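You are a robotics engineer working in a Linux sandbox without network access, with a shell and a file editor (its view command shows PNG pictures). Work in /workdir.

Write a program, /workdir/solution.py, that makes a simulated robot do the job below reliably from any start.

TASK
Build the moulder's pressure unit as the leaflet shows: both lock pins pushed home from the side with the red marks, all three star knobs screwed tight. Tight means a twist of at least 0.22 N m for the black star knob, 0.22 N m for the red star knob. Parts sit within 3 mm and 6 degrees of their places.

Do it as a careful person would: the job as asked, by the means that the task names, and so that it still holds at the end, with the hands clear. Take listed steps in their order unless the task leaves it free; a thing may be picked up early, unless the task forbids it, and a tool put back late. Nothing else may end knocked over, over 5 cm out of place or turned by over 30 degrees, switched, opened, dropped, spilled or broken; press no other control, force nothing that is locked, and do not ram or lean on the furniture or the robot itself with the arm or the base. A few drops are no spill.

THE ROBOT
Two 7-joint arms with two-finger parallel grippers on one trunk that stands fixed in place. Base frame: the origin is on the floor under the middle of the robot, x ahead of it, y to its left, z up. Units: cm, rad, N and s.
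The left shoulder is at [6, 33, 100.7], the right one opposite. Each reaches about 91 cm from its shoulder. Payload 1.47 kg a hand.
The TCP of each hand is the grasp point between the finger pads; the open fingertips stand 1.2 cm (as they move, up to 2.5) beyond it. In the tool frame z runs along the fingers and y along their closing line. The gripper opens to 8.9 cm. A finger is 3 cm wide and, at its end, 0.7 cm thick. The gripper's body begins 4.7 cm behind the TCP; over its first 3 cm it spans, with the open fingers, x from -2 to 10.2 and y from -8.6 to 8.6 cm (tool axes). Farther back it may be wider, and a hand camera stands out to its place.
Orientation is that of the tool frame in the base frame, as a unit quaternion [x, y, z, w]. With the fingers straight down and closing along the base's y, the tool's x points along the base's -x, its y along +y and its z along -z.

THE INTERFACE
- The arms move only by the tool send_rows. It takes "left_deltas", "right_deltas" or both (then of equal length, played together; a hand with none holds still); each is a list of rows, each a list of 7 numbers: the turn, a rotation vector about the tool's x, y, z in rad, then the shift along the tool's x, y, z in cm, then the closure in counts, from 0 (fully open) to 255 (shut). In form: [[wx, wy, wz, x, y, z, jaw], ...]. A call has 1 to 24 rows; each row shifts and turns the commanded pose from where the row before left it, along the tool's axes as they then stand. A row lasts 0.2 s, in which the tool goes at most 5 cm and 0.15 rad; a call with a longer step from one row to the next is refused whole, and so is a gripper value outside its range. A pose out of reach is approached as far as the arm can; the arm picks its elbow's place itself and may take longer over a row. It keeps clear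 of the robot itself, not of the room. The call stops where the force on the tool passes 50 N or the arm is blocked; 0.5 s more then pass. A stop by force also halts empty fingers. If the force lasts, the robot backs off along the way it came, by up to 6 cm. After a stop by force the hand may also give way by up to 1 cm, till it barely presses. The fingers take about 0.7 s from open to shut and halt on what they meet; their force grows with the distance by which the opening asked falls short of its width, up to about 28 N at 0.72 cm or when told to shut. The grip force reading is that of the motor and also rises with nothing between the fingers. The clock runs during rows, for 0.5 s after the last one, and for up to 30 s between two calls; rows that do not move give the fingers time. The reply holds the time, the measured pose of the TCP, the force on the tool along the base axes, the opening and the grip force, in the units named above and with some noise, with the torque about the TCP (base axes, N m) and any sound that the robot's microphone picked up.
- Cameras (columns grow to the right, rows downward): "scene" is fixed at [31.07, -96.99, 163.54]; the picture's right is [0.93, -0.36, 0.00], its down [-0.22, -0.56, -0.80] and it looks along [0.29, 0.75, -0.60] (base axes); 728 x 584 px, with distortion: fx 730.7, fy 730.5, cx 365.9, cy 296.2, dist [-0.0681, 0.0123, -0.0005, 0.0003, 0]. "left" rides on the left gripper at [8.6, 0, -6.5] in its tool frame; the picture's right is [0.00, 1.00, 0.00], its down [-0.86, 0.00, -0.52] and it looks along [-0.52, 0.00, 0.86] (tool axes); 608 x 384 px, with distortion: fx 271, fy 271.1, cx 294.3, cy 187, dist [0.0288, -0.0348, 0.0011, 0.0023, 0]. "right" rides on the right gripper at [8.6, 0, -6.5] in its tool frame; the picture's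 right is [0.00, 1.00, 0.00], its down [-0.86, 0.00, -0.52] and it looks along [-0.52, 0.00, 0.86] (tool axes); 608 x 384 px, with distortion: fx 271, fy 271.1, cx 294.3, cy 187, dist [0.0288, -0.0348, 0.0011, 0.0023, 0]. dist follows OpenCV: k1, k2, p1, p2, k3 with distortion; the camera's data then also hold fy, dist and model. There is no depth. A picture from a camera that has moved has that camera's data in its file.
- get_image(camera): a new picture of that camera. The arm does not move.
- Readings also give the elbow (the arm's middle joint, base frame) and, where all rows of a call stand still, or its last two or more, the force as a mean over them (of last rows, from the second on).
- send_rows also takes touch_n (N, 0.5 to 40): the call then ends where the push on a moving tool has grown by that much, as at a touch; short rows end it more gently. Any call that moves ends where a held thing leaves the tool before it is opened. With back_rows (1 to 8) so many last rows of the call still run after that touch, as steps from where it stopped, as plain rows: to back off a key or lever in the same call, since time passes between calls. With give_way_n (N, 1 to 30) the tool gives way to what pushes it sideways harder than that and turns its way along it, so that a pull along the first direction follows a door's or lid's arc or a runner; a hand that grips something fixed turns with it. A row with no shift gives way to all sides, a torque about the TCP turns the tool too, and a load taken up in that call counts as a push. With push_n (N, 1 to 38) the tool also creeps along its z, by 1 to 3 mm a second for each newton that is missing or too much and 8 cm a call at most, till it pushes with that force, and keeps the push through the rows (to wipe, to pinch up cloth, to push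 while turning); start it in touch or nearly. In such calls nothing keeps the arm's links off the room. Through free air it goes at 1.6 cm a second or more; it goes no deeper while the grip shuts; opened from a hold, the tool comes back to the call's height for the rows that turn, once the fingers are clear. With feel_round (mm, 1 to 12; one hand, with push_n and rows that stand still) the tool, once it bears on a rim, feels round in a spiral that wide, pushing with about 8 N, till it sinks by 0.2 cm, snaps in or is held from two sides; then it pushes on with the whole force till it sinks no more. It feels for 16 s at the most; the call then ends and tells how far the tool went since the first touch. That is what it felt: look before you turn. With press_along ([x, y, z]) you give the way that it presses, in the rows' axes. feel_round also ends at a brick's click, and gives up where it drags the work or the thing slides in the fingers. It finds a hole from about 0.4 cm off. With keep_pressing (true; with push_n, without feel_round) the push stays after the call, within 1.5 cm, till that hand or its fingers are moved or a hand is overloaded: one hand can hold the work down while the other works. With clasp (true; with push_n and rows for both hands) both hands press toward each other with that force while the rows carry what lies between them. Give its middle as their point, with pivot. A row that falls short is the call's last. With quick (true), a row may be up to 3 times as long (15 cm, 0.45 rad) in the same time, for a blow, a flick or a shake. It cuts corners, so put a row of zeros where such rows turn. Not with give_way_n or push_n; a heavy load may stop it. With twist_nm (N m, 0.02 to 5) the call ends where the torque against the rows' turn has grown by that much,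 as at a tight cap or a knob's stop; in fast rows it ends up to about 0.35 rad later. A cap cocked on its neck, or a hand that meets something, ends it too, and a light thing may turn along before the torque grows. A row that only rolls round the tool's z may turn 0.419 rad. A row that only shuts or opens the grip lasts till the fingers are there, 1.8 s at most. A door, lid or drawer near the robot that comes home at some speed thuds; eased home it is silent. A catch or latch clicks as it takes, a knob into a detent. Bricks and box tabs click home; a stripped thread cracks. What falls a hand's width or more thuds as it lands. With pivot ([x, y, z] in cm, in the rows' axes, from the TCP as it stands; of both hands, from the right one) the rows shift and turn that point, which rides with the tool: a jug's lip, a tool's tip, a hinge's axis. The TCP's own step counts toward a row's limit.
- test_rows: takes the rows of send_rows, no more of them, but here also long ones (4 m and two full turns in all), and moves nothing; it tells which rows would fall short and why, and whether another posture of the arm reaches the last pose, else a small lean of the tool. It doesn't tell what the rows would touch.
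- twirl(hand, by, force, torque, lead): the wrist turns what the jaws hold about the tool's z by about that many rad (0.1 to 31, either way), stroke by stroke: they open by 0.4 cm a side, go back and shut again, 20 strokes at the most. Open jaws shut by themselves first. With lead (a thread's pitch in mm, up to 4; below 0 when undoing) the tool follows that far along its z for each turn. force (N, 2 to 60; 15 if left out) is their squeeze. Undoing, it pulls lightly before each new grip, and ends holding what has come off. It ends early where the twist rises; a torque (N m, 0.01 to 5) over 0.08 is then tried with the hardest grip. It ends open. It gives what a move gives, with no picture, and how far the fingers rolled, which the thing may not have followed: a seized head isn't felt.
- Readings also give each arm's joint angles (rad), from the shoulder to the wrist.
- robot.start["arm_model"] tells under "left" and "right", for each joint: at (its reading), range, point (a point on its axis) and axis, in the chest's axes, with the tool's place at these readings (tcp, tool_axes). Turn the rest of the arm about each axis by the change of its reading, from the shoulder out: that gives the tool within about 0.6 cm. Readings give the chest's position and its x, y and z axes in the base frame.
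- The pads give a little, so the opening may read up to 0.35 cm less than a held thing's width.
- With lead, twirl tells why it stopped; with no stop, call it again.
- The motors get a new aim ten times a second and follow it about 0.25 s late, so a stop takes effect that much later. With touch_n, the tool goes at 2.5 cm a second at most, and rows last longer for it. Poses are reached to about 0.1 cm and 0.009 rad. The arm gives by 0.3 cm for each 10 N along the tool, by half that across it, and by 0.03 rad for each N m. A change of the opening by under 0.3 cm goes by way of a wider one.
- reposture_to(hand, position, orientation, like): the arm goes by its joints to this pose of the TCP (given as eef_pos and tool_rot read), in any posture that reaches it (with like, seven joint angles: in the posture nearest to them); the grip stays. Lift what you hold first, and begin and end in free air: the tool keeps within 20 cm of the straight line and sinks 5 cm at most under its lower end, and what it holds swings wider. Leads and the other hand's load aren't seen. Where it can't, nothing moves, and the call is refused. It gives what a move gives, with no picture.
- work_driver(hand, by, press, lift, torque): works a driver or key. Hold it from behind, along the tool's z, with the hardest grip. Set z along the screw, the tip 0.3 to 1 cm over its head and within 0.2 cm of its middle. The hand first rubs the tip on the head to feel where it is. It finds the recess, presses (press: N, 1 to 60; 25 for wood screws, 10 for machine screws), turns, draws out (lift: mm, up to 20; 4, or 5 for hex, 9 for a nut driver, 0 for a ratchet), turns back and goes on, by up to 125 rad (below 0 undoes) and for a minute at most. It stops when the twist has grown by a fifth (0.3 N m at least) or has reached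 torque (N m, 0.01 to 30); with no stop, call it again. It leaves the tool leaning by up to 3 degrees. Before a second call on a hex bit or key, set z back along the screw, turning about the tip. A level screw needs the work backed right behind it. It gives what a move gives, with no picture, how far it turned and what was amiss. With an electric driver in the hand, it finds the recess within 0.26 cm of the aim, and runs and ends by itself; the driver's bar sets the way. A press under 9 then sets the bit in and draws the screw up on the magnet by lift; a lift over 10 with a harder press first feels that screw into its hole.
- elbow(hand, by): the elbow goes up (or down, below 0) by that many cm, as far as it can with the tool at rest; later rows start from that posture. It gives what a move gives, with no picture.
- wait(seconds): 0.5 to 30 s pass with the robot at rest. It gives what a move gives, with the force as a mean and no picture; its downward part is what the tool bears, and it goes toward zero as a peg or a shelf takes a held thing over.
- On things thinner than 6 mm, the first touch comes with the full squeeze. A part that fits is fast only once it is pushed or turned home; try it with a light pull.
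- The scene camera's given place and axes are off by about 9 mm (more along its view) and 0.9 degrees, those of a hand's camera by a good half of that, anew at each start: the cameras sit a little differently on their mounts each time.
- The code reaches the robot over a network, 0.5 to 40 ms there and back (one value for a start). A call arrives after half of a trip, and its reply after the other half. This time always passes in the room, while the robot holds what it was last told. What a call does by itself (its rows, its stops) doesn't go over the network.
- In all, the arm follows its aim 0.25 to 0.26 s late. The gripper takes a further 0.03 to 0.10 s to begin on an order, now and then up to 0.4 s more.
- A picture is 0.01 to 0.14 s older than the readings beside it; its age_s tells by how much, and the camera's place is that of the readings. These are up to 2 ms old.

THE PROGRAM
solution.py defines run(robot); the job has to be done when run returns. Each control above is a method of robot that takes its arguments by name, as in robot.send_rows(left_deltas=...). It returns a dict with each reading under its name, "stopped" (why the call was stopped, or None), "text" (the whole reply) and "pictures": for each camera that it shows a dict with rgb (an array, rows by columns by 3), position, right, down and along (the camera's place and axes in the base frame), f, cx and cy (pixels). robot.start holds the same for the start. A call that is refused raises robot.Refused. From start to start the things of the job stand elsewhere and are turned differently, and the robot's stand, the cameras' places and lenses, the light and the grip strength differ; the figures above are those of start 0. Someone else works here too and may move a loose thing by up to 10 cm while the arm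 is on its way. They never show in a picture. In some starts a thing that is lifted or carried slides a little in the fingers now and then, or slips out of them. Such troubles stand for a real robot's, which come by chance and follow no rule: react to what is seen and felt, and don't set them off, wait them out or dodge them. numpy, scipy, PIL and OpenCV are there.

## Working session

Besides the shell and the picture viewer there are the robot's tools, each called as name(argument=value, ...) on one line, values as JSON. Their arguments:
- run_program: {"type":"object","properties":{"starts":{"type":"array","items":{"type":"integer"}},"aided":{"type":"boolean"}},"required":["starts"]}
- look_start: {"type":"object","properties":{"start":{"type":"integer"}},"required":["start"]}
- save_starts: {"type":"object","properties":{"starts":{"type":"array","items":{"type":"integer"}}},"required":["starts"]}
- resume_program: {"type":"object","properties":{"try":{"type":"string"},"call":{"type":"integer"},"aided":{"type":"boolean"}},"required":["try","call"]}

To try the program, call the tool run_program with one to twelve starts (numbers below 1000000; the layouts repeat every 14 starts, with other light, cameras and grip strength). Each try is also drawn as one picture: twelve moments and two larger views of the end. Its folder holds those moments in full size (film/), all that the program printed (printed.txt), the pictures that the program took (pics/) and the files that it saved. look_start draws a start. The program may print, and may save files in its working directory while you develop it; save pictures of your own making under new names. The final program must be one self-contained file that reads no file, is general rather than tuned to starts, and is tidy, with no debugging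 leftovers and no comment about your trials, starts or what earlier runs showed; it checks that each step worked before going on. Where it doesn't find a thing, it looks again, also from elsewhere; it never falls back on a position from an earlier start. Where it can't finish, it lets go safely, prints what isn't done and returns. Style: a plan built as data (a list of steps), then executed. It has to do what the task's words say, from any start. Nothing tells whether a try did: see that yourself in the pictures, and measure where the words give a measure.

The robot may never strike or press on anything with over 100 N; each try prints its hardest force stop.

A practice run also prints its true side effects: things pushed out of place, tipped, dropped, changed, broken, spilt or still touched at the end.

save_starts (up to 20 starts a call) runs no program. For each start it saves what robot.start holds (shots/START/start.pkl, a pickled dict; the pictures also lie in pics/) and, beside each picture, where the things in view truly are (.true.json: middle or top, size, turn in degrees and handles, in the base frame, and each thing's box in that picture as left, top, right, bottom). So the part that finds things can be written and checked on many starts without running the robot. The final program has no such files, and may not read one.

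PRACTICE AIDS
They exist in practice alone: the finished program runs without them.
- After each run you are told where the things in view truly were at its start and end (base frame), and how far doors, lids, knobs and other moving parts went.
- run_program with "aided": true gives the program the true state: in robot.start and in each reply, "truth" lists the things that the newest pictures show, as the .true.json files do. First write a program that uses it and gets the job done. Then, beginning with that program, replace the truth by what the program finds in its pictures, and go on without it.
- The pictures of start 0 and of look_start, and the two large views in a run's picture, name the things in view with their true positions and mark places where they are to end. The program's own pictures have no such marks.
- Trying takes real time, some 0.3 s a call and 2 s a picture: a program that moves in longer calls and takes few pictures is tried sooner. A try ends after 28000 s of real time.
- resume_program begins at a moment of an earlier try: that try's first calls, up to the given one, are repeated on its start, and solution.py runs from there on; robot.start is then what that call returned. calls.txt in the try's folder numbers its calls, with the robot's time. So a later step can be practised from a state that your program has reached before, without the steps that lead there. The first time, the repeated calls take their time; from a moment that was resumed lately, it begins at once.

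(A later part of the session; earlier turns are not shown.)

```bash
cd /workdir && cat src/g_planner.py
```

```text
# ---------------------------------------------------------------- choosing grips and paths

RELEASE_GAP, STAND_OFF = 1.0, 6.0
HANDY, LEAST_ROOM, GRAZE = 2.5, 0.35, 0.1
COST = operator.attrgetter("cost")
STROKE = 5.2


@dataclass
class Grips:
    """Ways to hold a part across one width: tool poses in the part's frame, and what speaks against each.
    The fingers come to the part opened by gap."""
    width: float
    poses: np.ndarray
    costs: np.ndarray
    gap: float = 1.8


def grips(width, closing, centres, depths, alongs=(0,), rolls=(0,), spins=(0,), cost=0.0):
    """All leans of the fingers round some points of a part; deep, centred and square grips cost least."""
    poses, costs = [], []
    for spin, centre, roll, tilt, depth, along in itertools.product(spins, centres, rolls, range(-180, 180, 10), depths, alongs):
        lean = turn(Z, spin) @ frame(centre, -Z, closing) @ turn(X, roll) @ turn(Y, tilt)
        poses.append(lean @ shift(along, 0, depth - tip_reach(width)))
        costs.append(cost + 0.5 * (1 - depth / depths[0]) + 0.4 * along ** 2 + abs(roll) / 15 + 0.1 * np.hypot(*centre[:2]))
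    return Grips(width, np.array(poses), np.array(costs))


def bar_grips(offsets, most_strain):
    """The bar may lie at the edge of reach, so the fingers may be rolled round it and bite with their corners.
    It swings unless they bear on enough of it, near its middle."""
    poses, costs = [], []
    for x, roll, tilt, bite in itertools.product(offsets, range(-21, 22, 3), range(-50, 51, 10), (1.4, 1.0, 0.85, 0.7, 0.6, 0.5)):
        (sin_roll, sin_tilt), (cos_roll, cos_tilt) = np.abs(np.sin(np.radians([roll, tilt]))), np.cos(np.radians([roll, tilt]))
        strain = (abs(x) + 0.5) * max(sin_tilt * cos_tilt / bite, 1 / 3)
        if strain < most_strain:
            sink = (bite - 0.5 + 1.65 * sin_roll) / cos_roll - 1.5 * sin_tilt
            lean = frame((x, 0, 0.5), -Z, Y) @ turn(X, roll) @ shift(np.clip(tilt / 25, -1, 1), 0, sink) @ turn(Y, tilt)
            poses.append(lean @ shift(z=-tip_reach(3.3)))
            costs.append(2 / bite - 2.4 + 1.2 * strain + abs(roll) / 30)
    return Grips(3.3, np.array(poses), np.array(costs), 1.1)


@functools.cache
def grips_for(kind):
    aside = (0, -0.7, 0.7, -1.1, 1.1)
    if kind is UPRIGHT:
        return [grips(width, closing, [(0, 0, 6.0)], (1.3, 0.6), aside[:3]) for width, closing in ((1.8, X), (2.6, Y))]
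    if kind is PIN:
        return [grips(1.4, Y, [(0, 0, 0.6)], (0.9, 0.6, 0.35), aside)]
    if kind is GUIDE:
        return [grips(1.6, X, [(0, y, 1.6) for y in (0, -2, 2, -3, 3, -4, 4)], (1.2, 0.7, 0.3), rolls=(0, -10, 10))]
    if kind is PLATE:
        return [grips(2.37, Y, [(0, 0, 3.0)], (0.9, 0.5, 0.2), aside[:3], spins=range(0, 180, 15))]
    if kind is SLEEVE:
        return [grips(1.8, Y, [(0, 0, 1.5)], (1.0, 0.6, 0.3), aside)]
    if kind is BAR:
        return [bar_grips((0, -1, 1, -2, 2), 1.3)]
    if kind is WASHER:
        return [grips(2.6, Y, [(0, 0, 0.25)], (0.6, 0.35, 0.15, 0.03), aside)]
    return [grips(4.15, Y, [(0, 0, 2.0)], (1.2, 0.7, 0.4), (0, -0.5, 0.5)),
            grips(2.0, Y, [(0, 0, 0.6)], (0.7, 0.4), aside[1:], cost=0.5)]


@functools.cache
def pushes():
    """Tool poses, in a pin's frame, in which the shut fingers touch its head from behind with their foremost edge.
    They touch it low, lest they ride over it and tip it."""
    poses, costs = [], []
    for spin, lean, low in itertools.product((0, 90, 180, 270), range(0, 61, 5), (0.35, 0.15, -0.05)):
        edge = shift(x=-low) @ frame((0, 0, 0), -X, Y) @ turn(Y, lean)
        poses.append(edge @ shift(-0.8 if spin % 180 else -1.5, 0, -tip_reach(0)) @ turn(Z, spin))
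        costs.append(2 * (0.35 - low) + abs(lean - 15) / 40)
    return Grips(0.1, np.array(poses), np.array(costs))


@functools.cache
def hand_points(opening, corners_only=False):
    """Points on the hand, and the room that each should keep: the more, the farther from the fingertips, and most
    before the lens."""
    shapes = (finger_shape(opening), 0.6), (housing_shape(), 1.2)
    signs = np.array([[1, 1, 1], [1, -1, 1], [-1, 1, 1], [-1, -1, 1]])
    points = np.vstack([(s.centres[~s.round, None] + s.halves[~s.round, None] * signs).reshape(-1, 3) if corners_only
                        else s.skin(spacing) for s, spacing in shapes])
    wanted = np.interp(-points[:, 2], [-1, 0, 4.7, 12, 24], [0.45, 0.5, 1.2, 1.5, 3.0])
    return np.vstack([points, apply(CAMERA, 0.5 * Z)]), np.append(wanted, 6.0)


def backed(tool, distance):
    return tool @ shift(z=-distance)


def cheapest(rough, exact, most=200):
    """The cost and result of the best choice; exact(index) gives both, and a cost no lower than the rough one."""
    best = np.inf, None
    for index in np.argsort(rough)[:most]:
        if rough[index] >= best[0]:
            break
        best = min(best, exact(index), key=FIRST)
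    return best


@dataclass
class Carry:
    """How an arm takes a part (grip: the tool in the part's frame) and how its tool stands when the part is home."""
    cost: float
    arm: Arm
    part: Body
    grips: Grips
    grip: np.ndarray
    goal: np.ndarray


@dataclass
class Leg:
    """A carry on a part's way, to its own seat or to a stopover; with no stop, the part is dragged."""
    cost: float
    stop: Seat
    carry: Carry


class Planner:
    def __init__(self, scene):
        self.scene = scene

    def room(self, tools, opening, skip=None, load=None, extra=0.0):
        """The least room round the hand and its load at the tool poses, as a share of what they should keep."""
        points, wanted = hand_points(round(opening, 1))
        if load is not None:
            points = np.vstack([points, apply(load.local, load.kind.skin)])
            wanted = np.pad(wanted, (0, len(load.kind.skin)), constant_values=0.1)
        return (self.scene.distance(apply_each(np.reshape(tools, (-1, 4, 4)), points) + GRAZE * Z, skip) / (wanted + extra)).min()

    def awkwardness(self, arm, tools, width, gap):
        """What speaks against each tool pose: its lean, the arm's stretch, and things near the hand."""
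        flat = tools.reshape(-1, 4, 4)
        lift, roll = np.degrees(np.arcsin(flat[:, 2, :2].clip(-1, 1))).T
        spare = arm.spare_reach(flat)
        wrist = angle_between(np.cross(Z, flat[:, :3, 1]), (flat[:, :3, 3] - arm.shoulder) * [1, 1, 0])
        costs = ((lift - 20) / 35) ** 2 + (roll / 25) ** 2 + (np.maximum(4 - spare, 0) / 4) ** 2 + (wrist / 160) ** 4
        possible = np.flatnonzero((flat[:, 2, 2] < -0.3) & (spare > 0.5) & (np.abs(roll) < 40))
        points, wanted = hand_points(round(width + gap, 1), True)
        points = apply_each(flat[possible], points + (tip_reach(width) - tip_reach(width + gap)) * Z)
        room = (self.scene.distance(points + GRAZE * Z) / wanted).min(1)
        result = np.full(len(flat), np.inf)
        result[possible] = costs[possible] + np.where(room < LEAST_ROOM, np.inf, np.maximum(0, 1 - room))
        result[possible] += 0.15 * self.scene.behind_board(points).max(1)
        return result.reshape(tools.shape[:-2])

    def best_pose(self, arm, tools, rough, width, gap, path, part=None, most=6):
        """The cost and index of the best tool pose that the arm reaches, and can come to or leave along a path of
        shifts with the fingers at width, and along its z with the fingers opened by gap."""
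        def exact(index):
            tool = tools[index]
            holding = [moved(tool, offset) for offset in (np.zeros(3), *path)]
            leaving = [backed(tool, share * STAND_OFF) for share in (0, 0.25, 0.6, 1)]
            room = self.room(leaving, width + gap)
            works = room > LEAST_ROOM and self.room(holding, width, part) > 0 and arm.solve([tool, holding[-1], leaving[-1]])[1].all()
            return rough[index] + 0.6 * max(0, 0.9 - room) if works else np.inf, index

        return cheapest(rough, exact, most)

    def seat_poses(self, seat):
        """The poses in which a part is let go at a seat, and shifts back from there along its way."""
        place, way = self.scene.locate(seat)
        return place @ seat.kind.alike, [-share * (seat.depth + 1 - seat.short) * way for share in (0.5, 1)]

    def carry(self, arms, part, seat):
        """The best way to bring a part to a seat in one grip, or None."""
        (homes, path), lift, found = self.seat_poses(seat), [2 * Z], []
        for arm, choices in itertools.product(arms, grips_for(part.kind)):
            picks, places = part.pose_in() @ part.kind.alike @ choices.poses[:, None], homes @ choices.poses[:, None]
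            pick_costs = self.awkwardness(arm, picks, choices.width, choices.gap)
            usable = np.isfinite(pick_costs).any(1)
            place_costs = np.full(places.shape[:2], np.inf)
            place_costs[usable] = self.awkwardness(arm, places[usable], choices.width, RELEASE_GAP)

            def exact(g):
                place_cost, j = self.best_pose(arm, places[g], place_costs[g], choices.width, RELEASE_GAP, path)
                if j is not None:
                    pick_cost, i = self.best_pose(arm, picks[g], pick_costs[g], choices.width, choices.gap, lift, part)
                    if i is not None:
                        cost = choices.costs[g] + pick_cost + place_cost
                        return cost, Carry(cost, arm, part, choices, part.kind.alike[i] @ choices.poses[g], places[g, j])
                return np.inf, None

            found.append(cheapest(choices.costs + pick_costs.min(1) + place_costs.min(1), exact))
        return min(found, key=FIRST)[1]

    def goal(self, arm, seat):
        """The best tool pose in which the part in the hand is at a seat, or None."""
        homes, path = self.seat_poses(seat)
        tools = homes @ inverse(arm.held.local)
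        rough = self.awkwardness(arm, tools, arm.held_width, RELEASE_GAP)
        index = self.best_pose(arm, tools, rough, arm.held_width, RELEASE_GAP, path)[1]
        return None if index is None else tools[index]

    def push(self, arms, pin, seat):
        """The best way to push a pin home with shut fingers, or None."""
        home, way = pin.parent.pose_in() @ seat.home, self.scene.locate(seat)[1]
        choices, found = pushes(), []
        path = [-back * way for back in (1.5, seat.short + 1.5)]
        tools = (home @ PIN.alike @ choices.poses[:, None]).reshape(-1, 4, 4)
        self.scene.bodies.remove(pin)
        for arm in arms:
            rough = self.awkwardness(arm, tools, choices.width, 0) + np.repeat(choices.costs, len(PIN.alike))
            cost, index = self.best_pose(arm, tools, rough, choices.width, 0, path, most=48)
            if index is not None:
                found.append(Carry(cost, arm, pin, choices, inverse(home) @ tools[index], tools[index]))
        self.scene.bodies.append(pin)
        return min(found, key=COST, default=None)

    def over_knob(self, arms, centre):
        """The arm and tool pose, as upright as can be, from which a knob's star can be turned far."""
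        for tilt in range(0, 19, 3):
            tools = [backed(leaning(centre, arm.bearing(centre), tilt), tip_reach(4.15) - 1.0) for arm in arms]
            spare = [arm.spare_reach(np.array([tool, backed(tool, STAND_OFF)])).min() for arm, tool in zip(arms, tools)]
            if max(spare) > 0.7:
                return arms[np.argmax(spare)], tools[np.argmax(spare)] @ turn(Z, -np.degrees(STROKE / 2))
        raise Trouble("the knob is out of reach")

    def free_seats(self, arms, part):
        """Seats on the board with room for the part and a hand: a list for each way of lying and spot, the handiest first."""
        kind, board = part.kind, self.scene.board.local
        skins = {body: apply(inverse(board) @ body.pose_in(), body.kind.skin) for body in self.scene.bodies if body is not part}
        things = KDTree(np.vstack([*skins.values(), BOARD.skin[BOARD.skin[:, 2] > 0]])[:, :2])
        spots = np.stack(np.meshgrid(np.arange(-36, 37, 2.0), np.arange(-12, 13, 2.0), [0]), -1).reshape(-1, 3)
        places, by_bed = apply(board, spots), KDTree(skins[self.scene.one(BED)]).query(spots)[0]
        stretch = np.abs([np.linalg.norm((places - arm.shoulder)[:, :2], axis=1) - 62 for arm in arms])
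        rough = 0.2 * stretch.min(0) + 0.1 * stretch.max(0) + np.maximum(0, 9 - by_bed) + 0.05 * np.linalg.norm(places - part.pose_in()[:3, 3], axis=1)
        for rest in kind.rests:
            lays = np.array([turn(Z, yaw) @ kind.lying(rest) for yaw in range(0, rest[2], 45)])
            outlines = spots[:, None, None, :2] + apply_each(lays, spread_out(kind.skin, 40))[..., :2]
            free = things.query(outlines)[0].min(2)
            costs = rough[:, None] + np.where(free > 1, 3 * np.maximum(0, 4 - free), np.inf)
            for _ in range(4):
                best = costs.min(1).argmin()
                yield [Seat(kind, BOARD, moved(lay, spots[best]), 0, lean=lean)
                       for lay in lays[costs[best] < costs[best].min() + 5] for lean in kind.leans]
                costs[np.linalg.norm(spots - spots[best], axis=1) < 8] = np.inf

    def onward_cost(self, arms, part, lay, seat):
        """What the carry to a seat would cost if the part lay otherwise."""
        lay, part.local = part.local, lay
        carry = self.carry(arms, part, seat)
        part.local = lay
        return carry.cost if carry else np.inf

    def drags(self, arms, bar, seat):
        """Legs that draw the bar lengthwise by its leading end, to where its middle is easier to hold."""
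        ends, top = bar_grips((-11.5, -10, 10, 11.5), 9), BAR.skin[BAR.skin[:, 2] > 0.9]
        tools = (bar.local @ BAR.alike @ ends.poses[:, None]).reshape(-1, 4, 4)
        for arm, slide in itertools.product(arms, (-16, -12, -8, 8, 12, 16)):
            offset = slide * bar.local[:3, 0] * [1, 1, 0]
            if self.scene.distance(apply(bar.local, top) + offset + 0.15 * Z, bar).min() > 0.9:
                rough = self.awkwardness(arm, tools, ends.width, ends.gap) + np.repeat(ends.costs, len(BAR.alike))
                rough[(tools - bar.local)[:, :3, 3] @ offset < 0] = np.inf
                cost, index = self.best_pose(arm, tools, rough, ends.width, ends.gap, [offset / 2, offset], bar, 200)
                if index is not None:
                    onward = self.onward_cost(arms, bar, moved(bar.local, offset - 0.3 * Z), seat)
                    carry = Carry(cost, arm, bar, ends, inverse(bar.local) @ tools[index], moved(tools[index], offset))
                    yield Leg(onward + 0.2 * cost - 1.5, None, carry)

    def stopovers(self, arms, part, seat):
        """Legs that carry a part to a free spot, to be taken anew from there; the handiest first."""
        for stops in self.free_seats(arms, part):
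            carries = {stop: carry for stop in stops if (carry := self.carry(arms, part, stop))}
            for stop, carry in sorted(carries.items(), key=lambda item: item[1].cost):
                yield Leg(max(self.onward_cost(arms, part, self.scene.board.local @ stop.home, seat), carry.cost - 1), stop, carry)

    def next_leg(self, arms, parts, seat):
        """The best next leg for one of the parts on its way to a seat."""
        direct = min(filter(None, (self.carry(arms, part, seat) for part in parts)), key=COST, default=None)
        part, best = (direct.part, Leg(direct.cost - 1.5, seat, direct)) if direct else (parts[0], Leg(np.inf, None, None))
        if best.cost > HANDY and part.kind is BAR:
            best = min([best, *self.drags(arms, part, seat)], key=COST)
        detours = itertools.islice(self.stopovers(arms, part, seat), 16)
        while best.cost > HANDY + 0.5 * (best.stop is not seat) and (leg := next(detours, None)):
            best = min(best, leg, key=COST) if best.carry else leg
        if best.carry is None:
            raise Trouble(f"there is no way to take the {part.kind.name}")
        return best

    def raised(self, arm, tool, rise, like=None):
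        """A reachable pose so far above the tool, drawn back as far as is needed; and its joint angles."""
        inward = unit((arm.shoulder - tool[:3, 3]) * [1, 1, 0])
        tools = np.array([moved(tool, rise * Z + back * inward) for back in np.linspace(0, 0.8 * rise, 7)])
        joints, reached = arm.solve(tools, like)
        depth = self.scene.behind_board(apply_each(tools, hand_points(FULL_OPENING, True)[0])).max(1)
        index = np.argmin(np.where(reached, depth + 0.01 * np.arange(7), np.inf))
        return (tools[index], joints[index]) if reached.any() else None

    def route(self, arm, target):
        """A pose to rise to, and a pose with its joint angles to swing to from there, above the target."""
        rises = (0, 3, 6, 10, 14, 19)
        starts = [self.raised(arm, arm.aim, rise, arm.joints) for rise in rises]
        ends = [self.raised(arm, target, rise) for rise in rises]
        floor = BOARD_TOP + (3.0 if arm.held else 7.0)
        for a, b in sorted(itertools.product(range(len(rises)), repeat=2), key=sum):
            if starts[a] and ends[b]:
                path = arm.forward(np.linspace(starts[a][1], ends[b][1], 30))[0]
                low = apply_each(path, hand_points(round(arm.opening, 1), True)[0])[..., 2].min()
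                if low > floor and all(self.room(part, arm.opening, load=arm.held, extra=1.8) > 1 for part in (path[[0, -1]], path)):
                    return starts[a][0], *ends[b]
        raise Trouble(f"the {arm.side} arm has no free path")

    def viewpoints(self, arm, point):
        """Tool poses from which the camera sees a point from different sides."""
        found = []
        for bearing, tilt in ((0, 12), (-65, 35), (65, 35), (0, 52), (-35, 48), (35, 48)):
            lean = leaning((0, 0, 0), arm.bearing(point) + bearing, tilt)
            camera = lean @ CAMERA
            tools = np.array([moved(lean, point - distance * camera[:3, 2] - camera[:3, 3]) for distance in (27, 29, 32)])
            found += [tool for tool in tools[arm.solve(tools)[1]] if self.room(tool, FULL_OPENING, extra=2.0) > 1][:1]
        return found
```

```bash
cd /workdir && cat tmp/devwrap.py; wc -l runs/019_start44/log.txt; cat runs/019_start44/printed.txt | tail -30
```

```text
# dev-only logging: wraps the job's methods, saves pictures and states
import pickle,time,traceback,sys
np.set_printoptions(precision=2,suppress=True,linewidth=200)
DEV=dict(swings=1,pics=[],truth=[],calls=0,t0=time.time(),states={})
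NAMES={'moulder bed':BED,'side guide':GUIDE,'bridge upright':UPRIGHT,'lock pin':PIN,'nylon washer':WASHER,'pressure plate':PLATE,'gap sleeve':SLEEVE,'bridge bar':BAR,'black star knob':BLACK_KNOB,'red star knob':RED_KNOB,'blue parts board':BOARD}
KINDS={k.name:k for k in NAMES.values()}
LOG=open('log.txt','w')
def log(*a):
    j=DEV.get('job'); t=j.arms[0].link.readings['time_s'] if j else 0
    print(f"[{DEV['calls']} {t:.0f}s]",*a,file=LOG,flush=True)
_print=print
def print(*a,**k):
    _print(*a,**k)
    if 'file' not in k: log('!!',*a)
    if sys.exc_info()[0] not in (None,Trouble) and 'file' not in k: log(traceback.format_exc())
def err(body):
    ts=[t for t in DEV['truth'] if NAMES.get(t['name']) is body.kind]
    if not ts: return ''
    T=body.pose_in(); c=apply(T,body.kind.shape.middle); t=min(ts,key=lambda t:np.linalg.norm(t['centre']-c))
    yaw='' if body.kind.round else ' y%.1f'%((yaw_of(T)-t['yaw']+90)%180-90)
    return f"err{c-t['centre']} t{angle_between(T[:3,2],Z):.0f}/{t['tilt']}{yaw}"
def snapshot(j):
    B=j.scene.bodies
    par=lambda b:None if b.parent is None else b.parent.side if isinstance(b.parent,Arm) else B.index(b.parent) if b.parent in B else None
    seats=[s.arguments[0] if s.arguments else None for s in PLAN]
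    return dict(board=j.scene.board and j.scene.board.local,bodies=[(b.kind.name,b.local,par(b)) for b in B],seated={seats.index(s):B.index(b) for s,b in j.seated.items() if b in B},
        arms={a.side:(a.camera.local,list(a.board_colours),a.jaw,a.held_width,a.aim) for a in j.arms},calls=DEV['calls'])
def restore(j,st):
    A={a.side:a for a in j.arms}; j.scene.board=None if st['board'] is None else Body(BOARD,st['board']); B=j.scene.bodies=[Body(KINDS[n],T) for n,T,_ in st['bodies']]
    for a in j.arms: a.held=None
    for b,(_,_,p) in zip(B,st['bodies']):
        b.parent=None if p is None else A[p] if isinstance(p,str) else B[p]
        if isinstance(p,str): A[p].held=b
    j.seated={PLAN[i].arguments[0]:B[k] for i,k in st['seated'].items()}
    for s,(c,bc,jaw,w,aim) in st['arms'].items(): a=A[s]; a.camera.local,a.board_colours,a.jaw,a.held_width,a.aim=c,list(bc),jaw,w,aim
def wrap(cls,name,after=None,before=None):
    f=getattr(cls,name)
    def g(self,*a,**k):
        pre=before(self,*a,**k) if before else None
        r=f(self,*a,**k)
        if after: after(self,r,pre,*a,**k)
        return r
    setattr(cls,name,g)
def on_call(self,r,pre,control,**k):
    DEV['calls']+=1
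    if control=='get_image':
        DEV['truth']=r.get('truth') or []; s=k['camera']; p=dict(r['pictures'][s]); p['rgb']=cv2.imencode('.png',p['rgb'])[1]
        p.update(cam=s,truth=DEV['truth'],readings={k:v for k,v in self.readings.items() if k.startswith(('left','right'))},state=snapshot(DEV['job']))
        with open('pics.pkl','ab') as f: pickle.dump(p,f)
        DEV['pics'].append(1)
    elif r['stopped'] and 'as was asked' not in r['stopped']: log('   stop:',r['stopped'][:150])
    for w in('thud','crack','click'):
        if w in r['text']: i=r['text'].index(w); log('   SOUND',r['text'][max(0,i-60):i+60].replace('\n',' '))
wrap(Link,'call',on_call)
pic=lambda:f"#{len(DEV['pics'])-1}"
def lean(T,arm): return "(%.0f,%.0f h%.0f)"%(*np.degrees(np.arcsin(T[2,:2].clip(-1,1))),(yaw_of(T@turn(Z,90))+90-arm.bearing(T[:3,3])+180)%360-180)
wrap(Scene,'search',lambda s,r,p,kind,*a,**k:log(f"  search {kind.name} {pic()} {r[1]:.2f}",r[0] and (r[0].local[:3,3],err(r[0]))) if len(a[0])!=8 or r[1]<0.5 else 0)
wrap(Scene,'track_unit',lambda s,r,p,v,*a,**k:log(f"  unit {pic()} {r:.2f} moved",step_of(inverse(p)@s.one(BED).local)[2:]*[57.3,1,1,1],err(s.one(BED))) if DEV.get('lastunit') is not v and not DEV.update(lastunit=v) else 0,lambda s,*a,**k:s.one(BED).local)
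def moved_by(part,p):
    d=step_of(part.kind.nearest_like(part.local,p)@inverse(p)); c=apply(part.local,part.kind.shape.middle)-apply(p,part.kind.shape.middle); return f"d{c} r{np.degrees(d[:3]).round(1)}"
wrap(Scene,'track_held',lambda s,r,p,v,part,*a:log(f"  held {pic()} {r:.2f}",moved_by(part,p),err(part),'open',v.arm.opening),lambda s,v,part,*a:part.local)
wrap(Scene,'track_placed',lambda s,r,p,v,part,seat:log(f"  placed {pic()} {r:.2f}",moved_by(part,p),err(part)),lambda s,v,part,seat:part.local)
wrap(Job,'pick',lambda j,r,p,c:log('  picked' if r else '  replan',c.arm.opening),lambda j,c:log(f" pick {c.part.kind.name} {c.arm.side} {c.cost:.1f} at {c.part.local[:3,3]}",lean(c.part.local@c.grip,c.arm),lean(c.goal,c.arm)))
wrap(Job,'press_in',lambda j,r,p,arm,seat,goal:log('  press_in',r,'off',(arm.tool-goal)[:3,3],'F',arm.reading('contact_force'),'M',arm.reading('moment')))
wrap(Job,'inspect',lambda j,r,p,arm,seat,out:log('  inspect out %.2f'%r) if seat.kind is PIN or abs(r-out)>.12 else 0)
wrap(Arm,'creep',lambda a,r,p,*t,**k:log('   touch' if r else '   NOtouch',k.get('touch',6),'short',(a.tool-t[-1])[:3,3],'F',a.reading('contact_force')) if r or k.get('pace')==0.15 else 0)
wrap(Arm,'creep',lambda a,r,p,*t,**k:DEV.update(creep=(t[-1],a.tool)))
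wrap(Arm,'set_opening',lambda a,r,p,o:log('   shut',a.opening,'before',step_of(inverse(DEV['creep'][0])@DEV['creep'][1])[3:],'after',step_of(inverse(DEV['creep'][0])@a.tool)*np.r_[[57]*3,1,1,1],'F',a.reading('contact_force')) if o==0 and gap(DEV['creep'][0],a.tool)[0]<1 else 0)
wrap(Job,'push_pin',lambda j,r,p,seat,push:log('  pushed, felt out %.2f'%r,push.arm.side,lean(push.goal,push.arm)))
wrap(Arm,'swing',lambda a,r,p,*t:log('   swing %.0f cm %.1f s'%(gap(p[0],a.tool)[0],a.link.readings['time_s']-p[1])) if a.held and DEV.get('swings') else 0,lambda a,*t:(a.tool,a.link.readings['time_s']))
wrap(Arm,'twist',lambda a,r,p:DEV.setdefault('tw',[]).append(r))
wrap(Job,'tighten',lambda j,r,p,arm:log('  tighten',r,np.array(DEV.pop('tw'))))
wrap(Job,'run_down',lambda j,r,p,arm,start,t:log('  run_down',arm.side,lean(start,arm),'calls',DEV['calls']-p),lambda *a:DEV['calls'])
wrap(Job,'__init__',lambda j,r,p,robot:DEV.update(job=j))
def on_step(j,step):
    n=PLAN.index(step); log(f"== {n} {step.name} real {time.time()-DEV['t0']:.0f}"); DEV['states'][n]=snapshot(j); pickle.dump(DEV['states'],open('states.pkl','wb'))
wrap(Job,'attempt',None,on_step)
def dev_run(robot,resume=None,last=99):
    if 'arm_model' not in robot.start: robot.start['arm_model']=pickle.load(open('/workdir/shots/0/start.pkl','rb'))['arm_model']
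    job=Job(robot); first=0
    if resume:
        st=pickle.load(open(f'/workdir/runs/{resume[0]}/states.pkl','rb'))[resume[1]]; restore(job,st); first=resume[1]; DEV['calls']=st['calls']
    try:
        for step in PLAN[first:last+1]:
            if not job.attempt(step): print('Not done',step.name); break
        job.withdraw(); log('end real %.0f'%(time.time()-DEV['t0']))
    except Exception: print(traceback.format_exc())
159 runs/019_start44/log.txt
stand upright 2: the right hand met something on its way
stand upright 2: the upright does not go in
stand upright 2: there is no way to take the upright
stand upright 2: there is no way to take the upright
stand upright 2: there is no way to take the upright
Not done stand upright 2
```

```bash
cd /workdir && cat runs/019_start44/log.txt | cut -c1-210
```

```text
[0 0s] == 0 look over the table real 0
[52 73s] == 1 lay the bridge bar ready real 356
[52 73s] == 2 stand upright 1 real 357
[52 73s]  pick upright left 0.0 at [ 59.49 -14.53  75.01] (20,0 h-48) (20,0 h-36)
[58 112s]   search upright #16 0.90 (array([ 59.55, -14.47,  75.03]), 'err[ 0.04 -0.01  0.08] t0/0 y-0.4')
[61 117s]    shut 2.57 before [0.17 0.2  0.09] after [-0.11  0.11  0.02  0.07  0.13  0.01] F [0.8 0.6 0.2]
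[61 117s]   picked 2.57
[64 121s]    swing 8 cm 0.9 s
[65 122s]    swing 8 cm 0.9 s
[70 126s]   unit #18 0.91 moved [-0.07 -0.06  0.02 -0.02] err[ 0.16  0.01 -0.02] t0/0 y-0.1
[70 126s]   held #18 0.72 d[-0.36  0.03  0.39] r[ 0.3  1.8 -0.1] err[-0.09  0.14 -0.53] t2/1 y0.1 open 2.57
[76 133s]   unit #20 0.91 moved [-0.   -0.03  0.    0.  ] err[ 0.15  0.03 -0.01] t0/0 y-0.1
[76 133s]   held #20 0.78 d[-0. -0. -0.] r[ 0.   0.  -0.1] err[-0.05  0.24 -0.42] t0/1 y0.1 open 2.57
[78 138s]    touch 4 short [-0.06  0.04  0.65] F [-0.1 -0.2 -1.6]
[79 140s]   press_in True off [-0.03  0.04 -0.28] F [-3.1  1.2  0.7] M [0.05 0.12 0.05]
[83 143s]   unit #21 0.82 moved [-0.19  0.07  0.03  0.02] err[ 0.21 -0.02  0.01] t0/0 y-0.3
[83 143s]   placed #21 0.75 d[ 0.   -0.02  0.01] r[-0.2 -0.  -0.2] err[ 0.07 -0.01  0.06] t0/0 y-0.5
[83 143s] == 3 stand upright 2 real 473
[83 143s]  pick upright right 0.0 at [ 59.47 -20.97  74.98] (19,-0 h-14) (20,0 h-17)
[90 154s]   search upright #22 0.86 (array([ 59.48, -21.01,  74.93]), 'err[-0.02 -0.02 -0.02] t0/0 y-0.4')
[93 159s]    shut 1.79 before [ 0.05 -0.07  0.05] after [-0.1  -0.29  0.14  0.07 -0.03  0.03] F [-0.6 -0.1 -0.1]
[93 159s]   picked 1.79
[96 162s]    swing 9 cm 1.0 s
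[97 163s]    swing 9 cm 1.1 s
[98 164s]    swing 10 cm 1.0 s
[99 165s]    swing 10 cm 1.0 s
[104 170s]   unit #24 0.91 moved [ 0.14 -0.03 -0.03 -0.06] err[ 0.14 -0.03 -0.04] t0/0 y-0.0
[104 170s]   held #24 0.68 d[ 0.38 -0.1   0.37] r[-0.8 -2.2 -0.2] err[0.32 0.32 1.56] t2/0 y-0.4 open 1.79
[110 177s]   unit #26 0.90 moved [-0.   -0.01  0.01  0.  ] err[ 0.14 -0.03 -0.04] t0/0 y-0.0
[110 177s]   held #26 0.62 d[ 0. -0. -0.] r[0.  0.  0.1] err[0.32 0.27 1.58] t0/2 y-0.0 open 1.79
[111 178s]    touch 4 short [ 0.03 -0.04  0.18] F [ 1.1  3.4 -2.3]
[113 181s]   press_in False off [ 0.11 -0.14  3.9 ] F [ 2.5  4.6 -3.2] M [ 0.26 -0.16 -0.03]
[119 188s]   unit #28 0.91 moved [ 0.04  0.03 -0.    0.03] err[ 0.15 -0.05 -0.02] t0/0 y0.0
[119 188s]   held #28 0.63 d[ 0.05 -0.03  0.04] r[0.5 0.  0. ] err[0.31 0.19 1.56] t1/3 y-0.1 open 1.79
[121 191s]    touch 4 short [0.04 0.09 3.09] F [ 2.4  2.5 -1.3]
[123 195s]   press_in False off [-0.14 -0.06  4.18] F [0.1 0.6 0. ] M [ 0.06  0.03 -0.03]
[129 202s]   unit #30 0.90 moved [ 0.72 -0.06 -0.13 -0.01] err[ 0.11  0.05 -0.02] t0/0 y-0.3
[129 202s]   held #30 0.60 d[ 0.04 -0.01  0.01] r[0.3 1.3 0.2] err[0.35 0.28 1.54] t2/5 y-0.4 open 1.79
[135 209s]   unit #32 0.90 moved [ 0.1   0.02 -0.   -0.02] err[ 0.12  0.03 -0.04] t0/0 y-0.2
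[135 209s]   held #32 0.63 d[ 0. -0.  0.] r[-0.1  0.2  0.1] err[0.36 0.32 1.59] t0/3 y-0.6 open 1.79
[137 213s]    touch 4 short [0.   0.05 2.71] F [-0.3  2.8  0. ]
[139 216s]   press_in False off [-0.02 -0.02  3.76] F [-2.4  1.2 -2. ] M [ 0.13  0.23 -0.01]
[145 223s]   unit #34 0.91 moved [ 0.23 -0.01 -0.09  0.01] err[ 0.14 -0.   -0.02] t0/0 y0.1
[145 223s]   held #34 0.64 d[-0.02 -0.   -0.03] r[0.3 0.8 0.3] err[0.33 0.32 1.58] t1/3 y-1.0 open 1.79
[146 228s]    touch 4 short [0.23 0.33 1.01] F [ 0.4 -0.2  0.4]
[148 231s]   press_in False off [0.28 0.4  3.9 ] F [ 0.6 -1.9 -0.5] M [-0.12 -0.16 -0.03]
[154 238s]   unit #36 0.89 moved [ 0.05  0.01 -0.01 -0.01] err[ 0.13 -0.01 -0.03] t0/0 y0.1
[154 238s]   held #36 0.62 d[0.01 0.02 0.01] r[-0.7  0.3 -0. ] err[0.28 0.33 1.54] t1/3 y-0.3 open 1.79
[156 242s]    touch 4 short [0.04 0.15 2.84] F [-0.2  1.3 -1.9]
[158 245s]   press_in False off [0.09 0.14 3.93] F [-3.3  0.  -0.3] M [-0.04  0.21 -0.05]
[164 251s]   unit #38 0.90 moved [-0.06  0.01  0.01  0.01] err[ 0.15 -0.02 -0.02] t0/0 y0.1
[164 251s]   held #38 0.65 d[ 0.   -0.01  0.  ] r[-0.   0.1  0. ] err[0.31 0.25 1.61] t0/2 y-1.1 open 1.79
[166 255s]    touch 4 short [0.14 0.1  3.04] F [ 0.9 -0.2  0.1]
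[168 258s]   press_in False off [0.07 0.09 3.91] F [ 0.5 -0.8 -1.2] M [-0.05  0.01  0.01]
[174 264s]   unit #40 0.89 moved [ 0.12 -0.01 -0.   -0.04] err[ 0.14 -0.02 -0.06] t0/0 y0.2
[174 264s]   held #40 0.67 d[0.01 0.02 0.01] r[-0.3  0.3 -0. ] err[0.36 0.27 1.59] t1/3 y-1.1 open 1.79
[175 266s]    touch 4 short [0.11 0.2  0.81] F [ 1.   0.4 -1.5]
[177 268s]   press_in False off [0.18 0.3  4.  ] F [ 1.   0.6 -0.7] M [ 0.06 -0.01 -0.03]
[183 275s]   unit #42 0.90 moved [-0.05 -0.    0.01  0.01] err[ 0.14 -0.01 -0.04] t0/0 y0.1
[183 275s]   held #42 0.65 d[ 0.   -0.01  0.  ] r[0.1 0.2 0. ] err[0.34 0.33 1.62] t1/3 y-0.6 open 1.79
[185 278s]    touch 4 short [ 0.08 -0.01  3.38] F [ 1.5  2.2 -1.4]
[187 281s]   press_in False off [-0.04  0.06  3.94] F [ 1.  -1.9 -1.6] M [-0.15 -0.04 -0.06]
[193 287s]   unit #44 0.89 moved [ 0.02  0.01 -0.01  0.  ] err[ 0.14 -0.03 -0.04] t0/0 y0.2
[193 287s]   held #44 0.62 d[0.08 0.01 0.06] r[-0.3  0.7 -0.1] err[0.43 0.25 1.6 ] t1/4 y-0.9 open 1.79
[194 289s]    touch 4 short [-0.22 -0.01  0.8 ] F [-1.   0.3 -0.4]
[196 291s]   press_in False off [-0.21 -0.03  3.97] F [-1.3 -0.1 -0.5] M [-0.02  0.09  0.  ]
[200 297s]    touch 6 short [0.02 0.   0.4 ] F [ 0.2 -0.9  0.9]
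[200 297s] !! stand upright 2: the right hand met something on its way
[207 305s]   unit #47 0.89 moved [ 0.02 -0.01 -0.01  0.01] err[ 0.13 -0.03 -0.03] t0/0 y0.2
[207 305s]   held #47 0.64 d[ 0. -0.  0.] r[-0.   0.1 -0. ] err[0.37 0.32 1.56] t1/4 y-0.7 open 1.79
[209 308s]    touch 4 short [0.07 0.04 3.29] F [1.  1.  0.1]
[211 311s]   press_in False off [0.04 0.1  3.92] F [ 0.4 -0.1 -0.9] M [-0.01  0.04 -0.04]
[217 317s]   unit #49 0.89 moved [-0.02  0.01  0.01  0.01] err[ 0.14 -0.03 -0.03] t0/0 y0.1
[217 317s]   held #49 0.64 d[0.02 0.01 0.  ] r[-0.1  0.6 -0.2] err[0.38 0.29 1.59] t1/4 y-0.4 open 1.79
[219 320s]    touch 4 short [0.12 0.03 3.16] F [ 2.1  3.5 -0.7]
[221 324s]   press_in False off [-0.09 -0.21  4.19] F [0.1 0.5 0.8] M [0.1  0.13 0.  ]
[227 330s]   unit #51 0.92 moved [ 1.15 -0.05 -0.23 -0.01] err[ 0.11  0.01 -0.03] t0/0 y0.3
[227 330s]   held #51 0.59 d[-0.14 -0.02  0.22] r[1.2 2.3 0.2] err[0.31 0.21 1.27] t3/5 y-0.5 open 1.79
[233 337s]   unit #53 0.89 moved [-0.03  0.03 -0.    0.  ] err[ 0.12 -0.02 -0.03] t0/0 y0.3
[233 337s]   held #53 0.61 d[-0.    0.01 -0.  ] r[-0.1  0.1 -0. ] err[0.32 0.29 1.34] t0/2 y-0.8 open 1.79
[235 340s]    touch 4 short [0.05 0.06 2.43] F [ 0.4  0.4 -3.1]
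[237 344s]    touch 10 short [-0.03  0.1   1.72] F [1.7 2.1 1.6]
[238 346s]   press_in False off [-0.03  0.06  3.9 ] F [ 0.9 -0.7 -1.2] M [ 0.01 -0.03  0.02]
[244 352s]   unit #55 0.88 moved [-0.   -0.02 -0.   -0.01] err[ 0.12 -0.01 -0.04] t0/0 y0.3
[244 352s]   held #55 0.73 d[-0.52  0.07  3.14] r[ -0.4 -24.   -0.7] err[ 0.63  0.39 -1.93] t24/1 y0.6 open 1.79
[246 359s]    swing 3 cm 1.6 s
[251 363s]   unit #57 0.82 moved [ 0.08 -0.01  0.04  0.  ] err[ 0.15  0.02 -0.04] t0/0 y0.3
[251 363s]   held #57 0.70 d[0.03 0.02 0.01] r[-0.4  0.1  0.5] err[ 1.3   0.73 -1.42] t0/25 y-0.6 open 1.79
[253 371s]    touch 4 short [-0.01  0.08  0.84] F [-1.1  0.2  0.5]
[254 373s]    touch 8 short [-0.04 -0.02  0.58] F [-1.4 -0.5  1. ]
[255 374s]    touch 10 short [0.03 0.04 0.84] F [-1.2 -0.4  0.9]
[256 376s]   press_in False off [-0.06  0.2   3.82] F [-0.6  0.5 -0.5] M [-0.04  0.   -0.02]
[262 383s]   unit #59 0.81 moved [-0.03 -0.01 -0.    0.01] err[ 0.14  0.02 -0.03] t0/0 y0.3
[262 383s]   held #59 0.69 d[-0.   -0.07 -0.  ] r[0.1 0.  0.2] err[ 1.25  0.78 -1.39] t0/25 y-0.7 open 1.79
[264 387s]    touch 4 short [0.02 0.03 1.76] F [ 0.1 -0.6  0.3]
[266 391s]    touch 10 short [-0.04  0.09  1.66] F [-0.3 -0.2  1. ]
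[267 393s]   press_in False off [0.06 0.03 3.85] F [-1.1 -0.4 -0.7] M [ 0.    0.01 -0.02]
[273 399s]   unit #61 0.82 moved [-0.02  0.    0.    0.02] err[ 0.15  0.02 -0.01] t0/0 y0.3
[273 399s]   held #61 0.70 d[-0.02  0.07 -0.01] r[-0.4 -0.1  0.3] err[ 1.31  0.81 -1.39] t0/25 y-0.2 open 1.79
[275 404s]    touch 4 short [-0.11  0.13  0.79] F [0.3 0.4 0. ]
[276 406s]    touch 8 short [ 0.12 -0.05  0.62] F [-0.4  0.8  0.4]
[277 408s]    touch 10 short [-0.05 -0.01  0.79] F [-0.9 -0.4  0.2]
[278 410s]   press_in False off [-0.07  0.05  3.86] F [ 0.7 -0.3 -0.6] M [ 0.01 -0.01 -0.04]
[284 416s]   unit #63 0.81 moved [ 0.01  0.01 -0.02  0.01] err[0.13 0.01 0.  ] t0/0 y0.3
[284 416s]   held #63 0.70 d[ 0.   -0.02  0.  ] r[ 0.1 -0.  -0.1] err[ 1.3   0.78 -1.41] t0/25 y0.2 open 1.79
[286 421s]    touch 4 short [ 0.06 -0.03  1.67] F [1.1 0.  0.7]
[288 425s]    touch 10 short [0.1  0.01 1.61] F [-0.1 -1.3  1.5]
[289 426s]   press_in False off [0.15 0.03 3.89] F [-0.2 -1.  -1.4] M [0.   0.   0.01]
[295 433s]   unit #65 0.82 moved [-0.01  0.01 -0.01 -0.02] err[ 0.13  0.   -0.01] t0/0 y0.3
[295 433s]   held #65 0.71 d[-0.02 -0.03 -0.02] r[-0.1 -0.   0.3] err[ 1.18  0.81 -1.44] t0/25 y1.0 open 1.85
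[297 437s]    touch 4 short [0.07 0.13 1.64] F [-0.1  0.1  1.1]
[299 441s]    touch 10 short [0.05 0.04 1.61] F [0.  0.  1.3]
[300 443s]   press_in False off [0.02 0.29 3.83] F [ 0.3  0.4 -0.6] M [-0.01  0.03 -0.02]
[306 449s]   unit #67 0.83 moved [ 0.02 -0.02  0.02 -0.01] err[ 0.14  0.03 -0.03] t0/0 y0.3
[306 449s]   held #67 0.68 d[ 0.  -0.1 -0. ] r[0.2 0.  0.2] err[ 1.21  0.98 -1.43] t1/26 y0.2 open 1.85
[308 453s]    touch 4 short [-0.05 -0.07  1.65] F [ 0.2 -0.2  0. ]
[310 457s]    touch 10 short [0.06 0.04 1.6 ] F [-0.6 -0.3  0.5]
[311 459s]   press_in False off [-0.02 -0.05  3.91] F [ 0.   0.3 -1.1] M [-0.06  0.03  0.04]
[317 465s]   unit #69 0.81 moved [-0.03  0.01 -0.   -0.  ] err[ 0.14  0.02 -0.03] t0/0 y0.3
[317 465s]   held #69 0.68 d[-0.   -0.05 -0.  ] r[ 0.  -0.   0.2] err[ 1.21  0.95 -1.54] t0/26 y-0.0 open 1.85
[319 470s]    touch 4 short [0.12 0.01 1.64] F [ 0.2 -0.7  0.9]
[321 473s]    touch 10 short [0.04 0.06 1.61] F [ 0.3 -0.6  1.1]
[322 475s]   press_in False off [ 0.1  -0.04  3.8 ] F [ 0.7  0.4 -1.1] M [0.01 0.02 0.  ]
[328 482s]   unit #71 0.81 moved [-0.03 -0.01  0.    0.01] err[ 0.14  0.04 -0.02] t0/0 y0.2
[328 482s]   held #71 0.65 d[ 0.07 -0.02  0.04] r[ 0.2  0.2 -0.3] err[ 1.21  1.02 -1.29] t0/24 y-0.5 open 1.81
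[330 486s]    touch 4 short [-0.08 -0.02  1.82] F [ 0.8 -0.5 -0.6]
[332 489s]    touch 10 short [0.14 0.02 1.79] F [-0.4 -0.5  1.2]
[333 491s]   press_in False off [-0.03  0.06  3.79] F [ 0.1 -0.1 -1.2] M [-0.01  0.01  0.04]
[339 498s]   unit #73 0.81 moved [0.03 0.   0.02 0.  ] err[ 0.16  0.04 -0.01] t0/0 y0.3
[339 498s]   held #73 0.63 d[-0.02  0.02 -0.01] r[-0.3  0.   0.2] err[ 1.22  1.   -1.31] t0/24 y-0.4 open 1.81
[341 503s]    touch 4 short [-0.07  0.1   0.85] F [-1.4 -0.2 -0.2]
[342 504s]    touch 8 short [-0.07 -0.01  0.59] F [-0.8 -0.1  1.2]
[343 506s]    touch 10 short [0.05 0.04 0.86] F [-1.1 -0.9  1.3]
[344 508s]   press_in False off [0.05 0.19 3.85] F [-0.2 -0.4 -1. ] M [0.   0.02 0.  ]
[350 515s]   unit #75 0.81 moved [ 0.02 -0.01 -0.04 -0.  ] err[ 0.11  0.03 -0.01] t0/0 y0.3
[350 515s]   held #75 0.68 d[ 0.   -0.02  0.  ] r[-0.  0.  0.] err[ 1.24  0.96 -1.32] t0/24 y-0.6 open 1.81
[352 519s]    touch 4 short [ 0.02 -0.05  1.8 ] F [-0.5  0.1 -0.2]
[354 523s]    touch 10 short [0.05 0.11 1.78] F [ 0.3 -0.2  1.7]
[355 524s]   press_in False off [ 0.   -0.03  3.76] F [ 0.4  0.1 -0.5] M [-0.02  0.02  0.  ]
[361 531s]   unit #77 0.81 moved [-0.03  0.01  0.03 -0.01] err[ 0.14  0.04 -0.02] t0/0 y0.3
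[361 531s]   held #77 0.64 d[-0.    0.03 -0.  ] r[-0.2 -0.1  0.2] err[ 1.28  0.95 -1.33] t0/24 y-0.9 open 1.81
[363 535s]    touch 4 short [-0.    0.11  1.71] F [-0.3  1.8 -0.4]
[365 540s]    touch 10 short [-0.07 -0.11  1.02] F [-1.2 -0.3  0.6]
[366 542s]   press_in False off [0.1  0.04 3.78] F [ 1.1  0.1 -1.3] M [-0.01  0.04  0.03]
[368 545s]    swing 11 cm 0.9 s
[369 547s]    swing 10 cm 1.7 s
[370 548s]    swing 10 cm 1.1 s
[371 549s]    swing 9 cm 1.1 s
[377 560s]   held #79 0.63 d[0.   0.01 0.  ] r[-0.1 -0.  -0. ] err[ 1.52  0.32 -1.36] t0/24 y-1.2 open 1.81
[379 563s]   press_in True off [-0.07  0.02 -0.5 ] F [ 0.4 -0.1 -0.3] M [0.02 0.03 0.  ]
[381 566s] !! stand upright 2: the upright does not go in
[382 568s]  pick upright right 0.0 at [ 67.42 -23.25  74.48] (20,-0 h-9) (20,0 h-14)
[387 575s]   search upright #80 0.78 (array([ 67.29, -23.57,  76.32]), 'err[ 0.05  0.03 -0.01] t90/90 y0.2')
[387 575s]   replan 3.63
[387 575s] !! stand upright 2: there is no way to take the upright
[388 582s] !! stand upright 2: there is no way to take the upright
[389 588s] !! stand upright 2: there is no way to take the upright
[389 588s] !! Not done stand upright 2
[392 596s] end real 1268
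```

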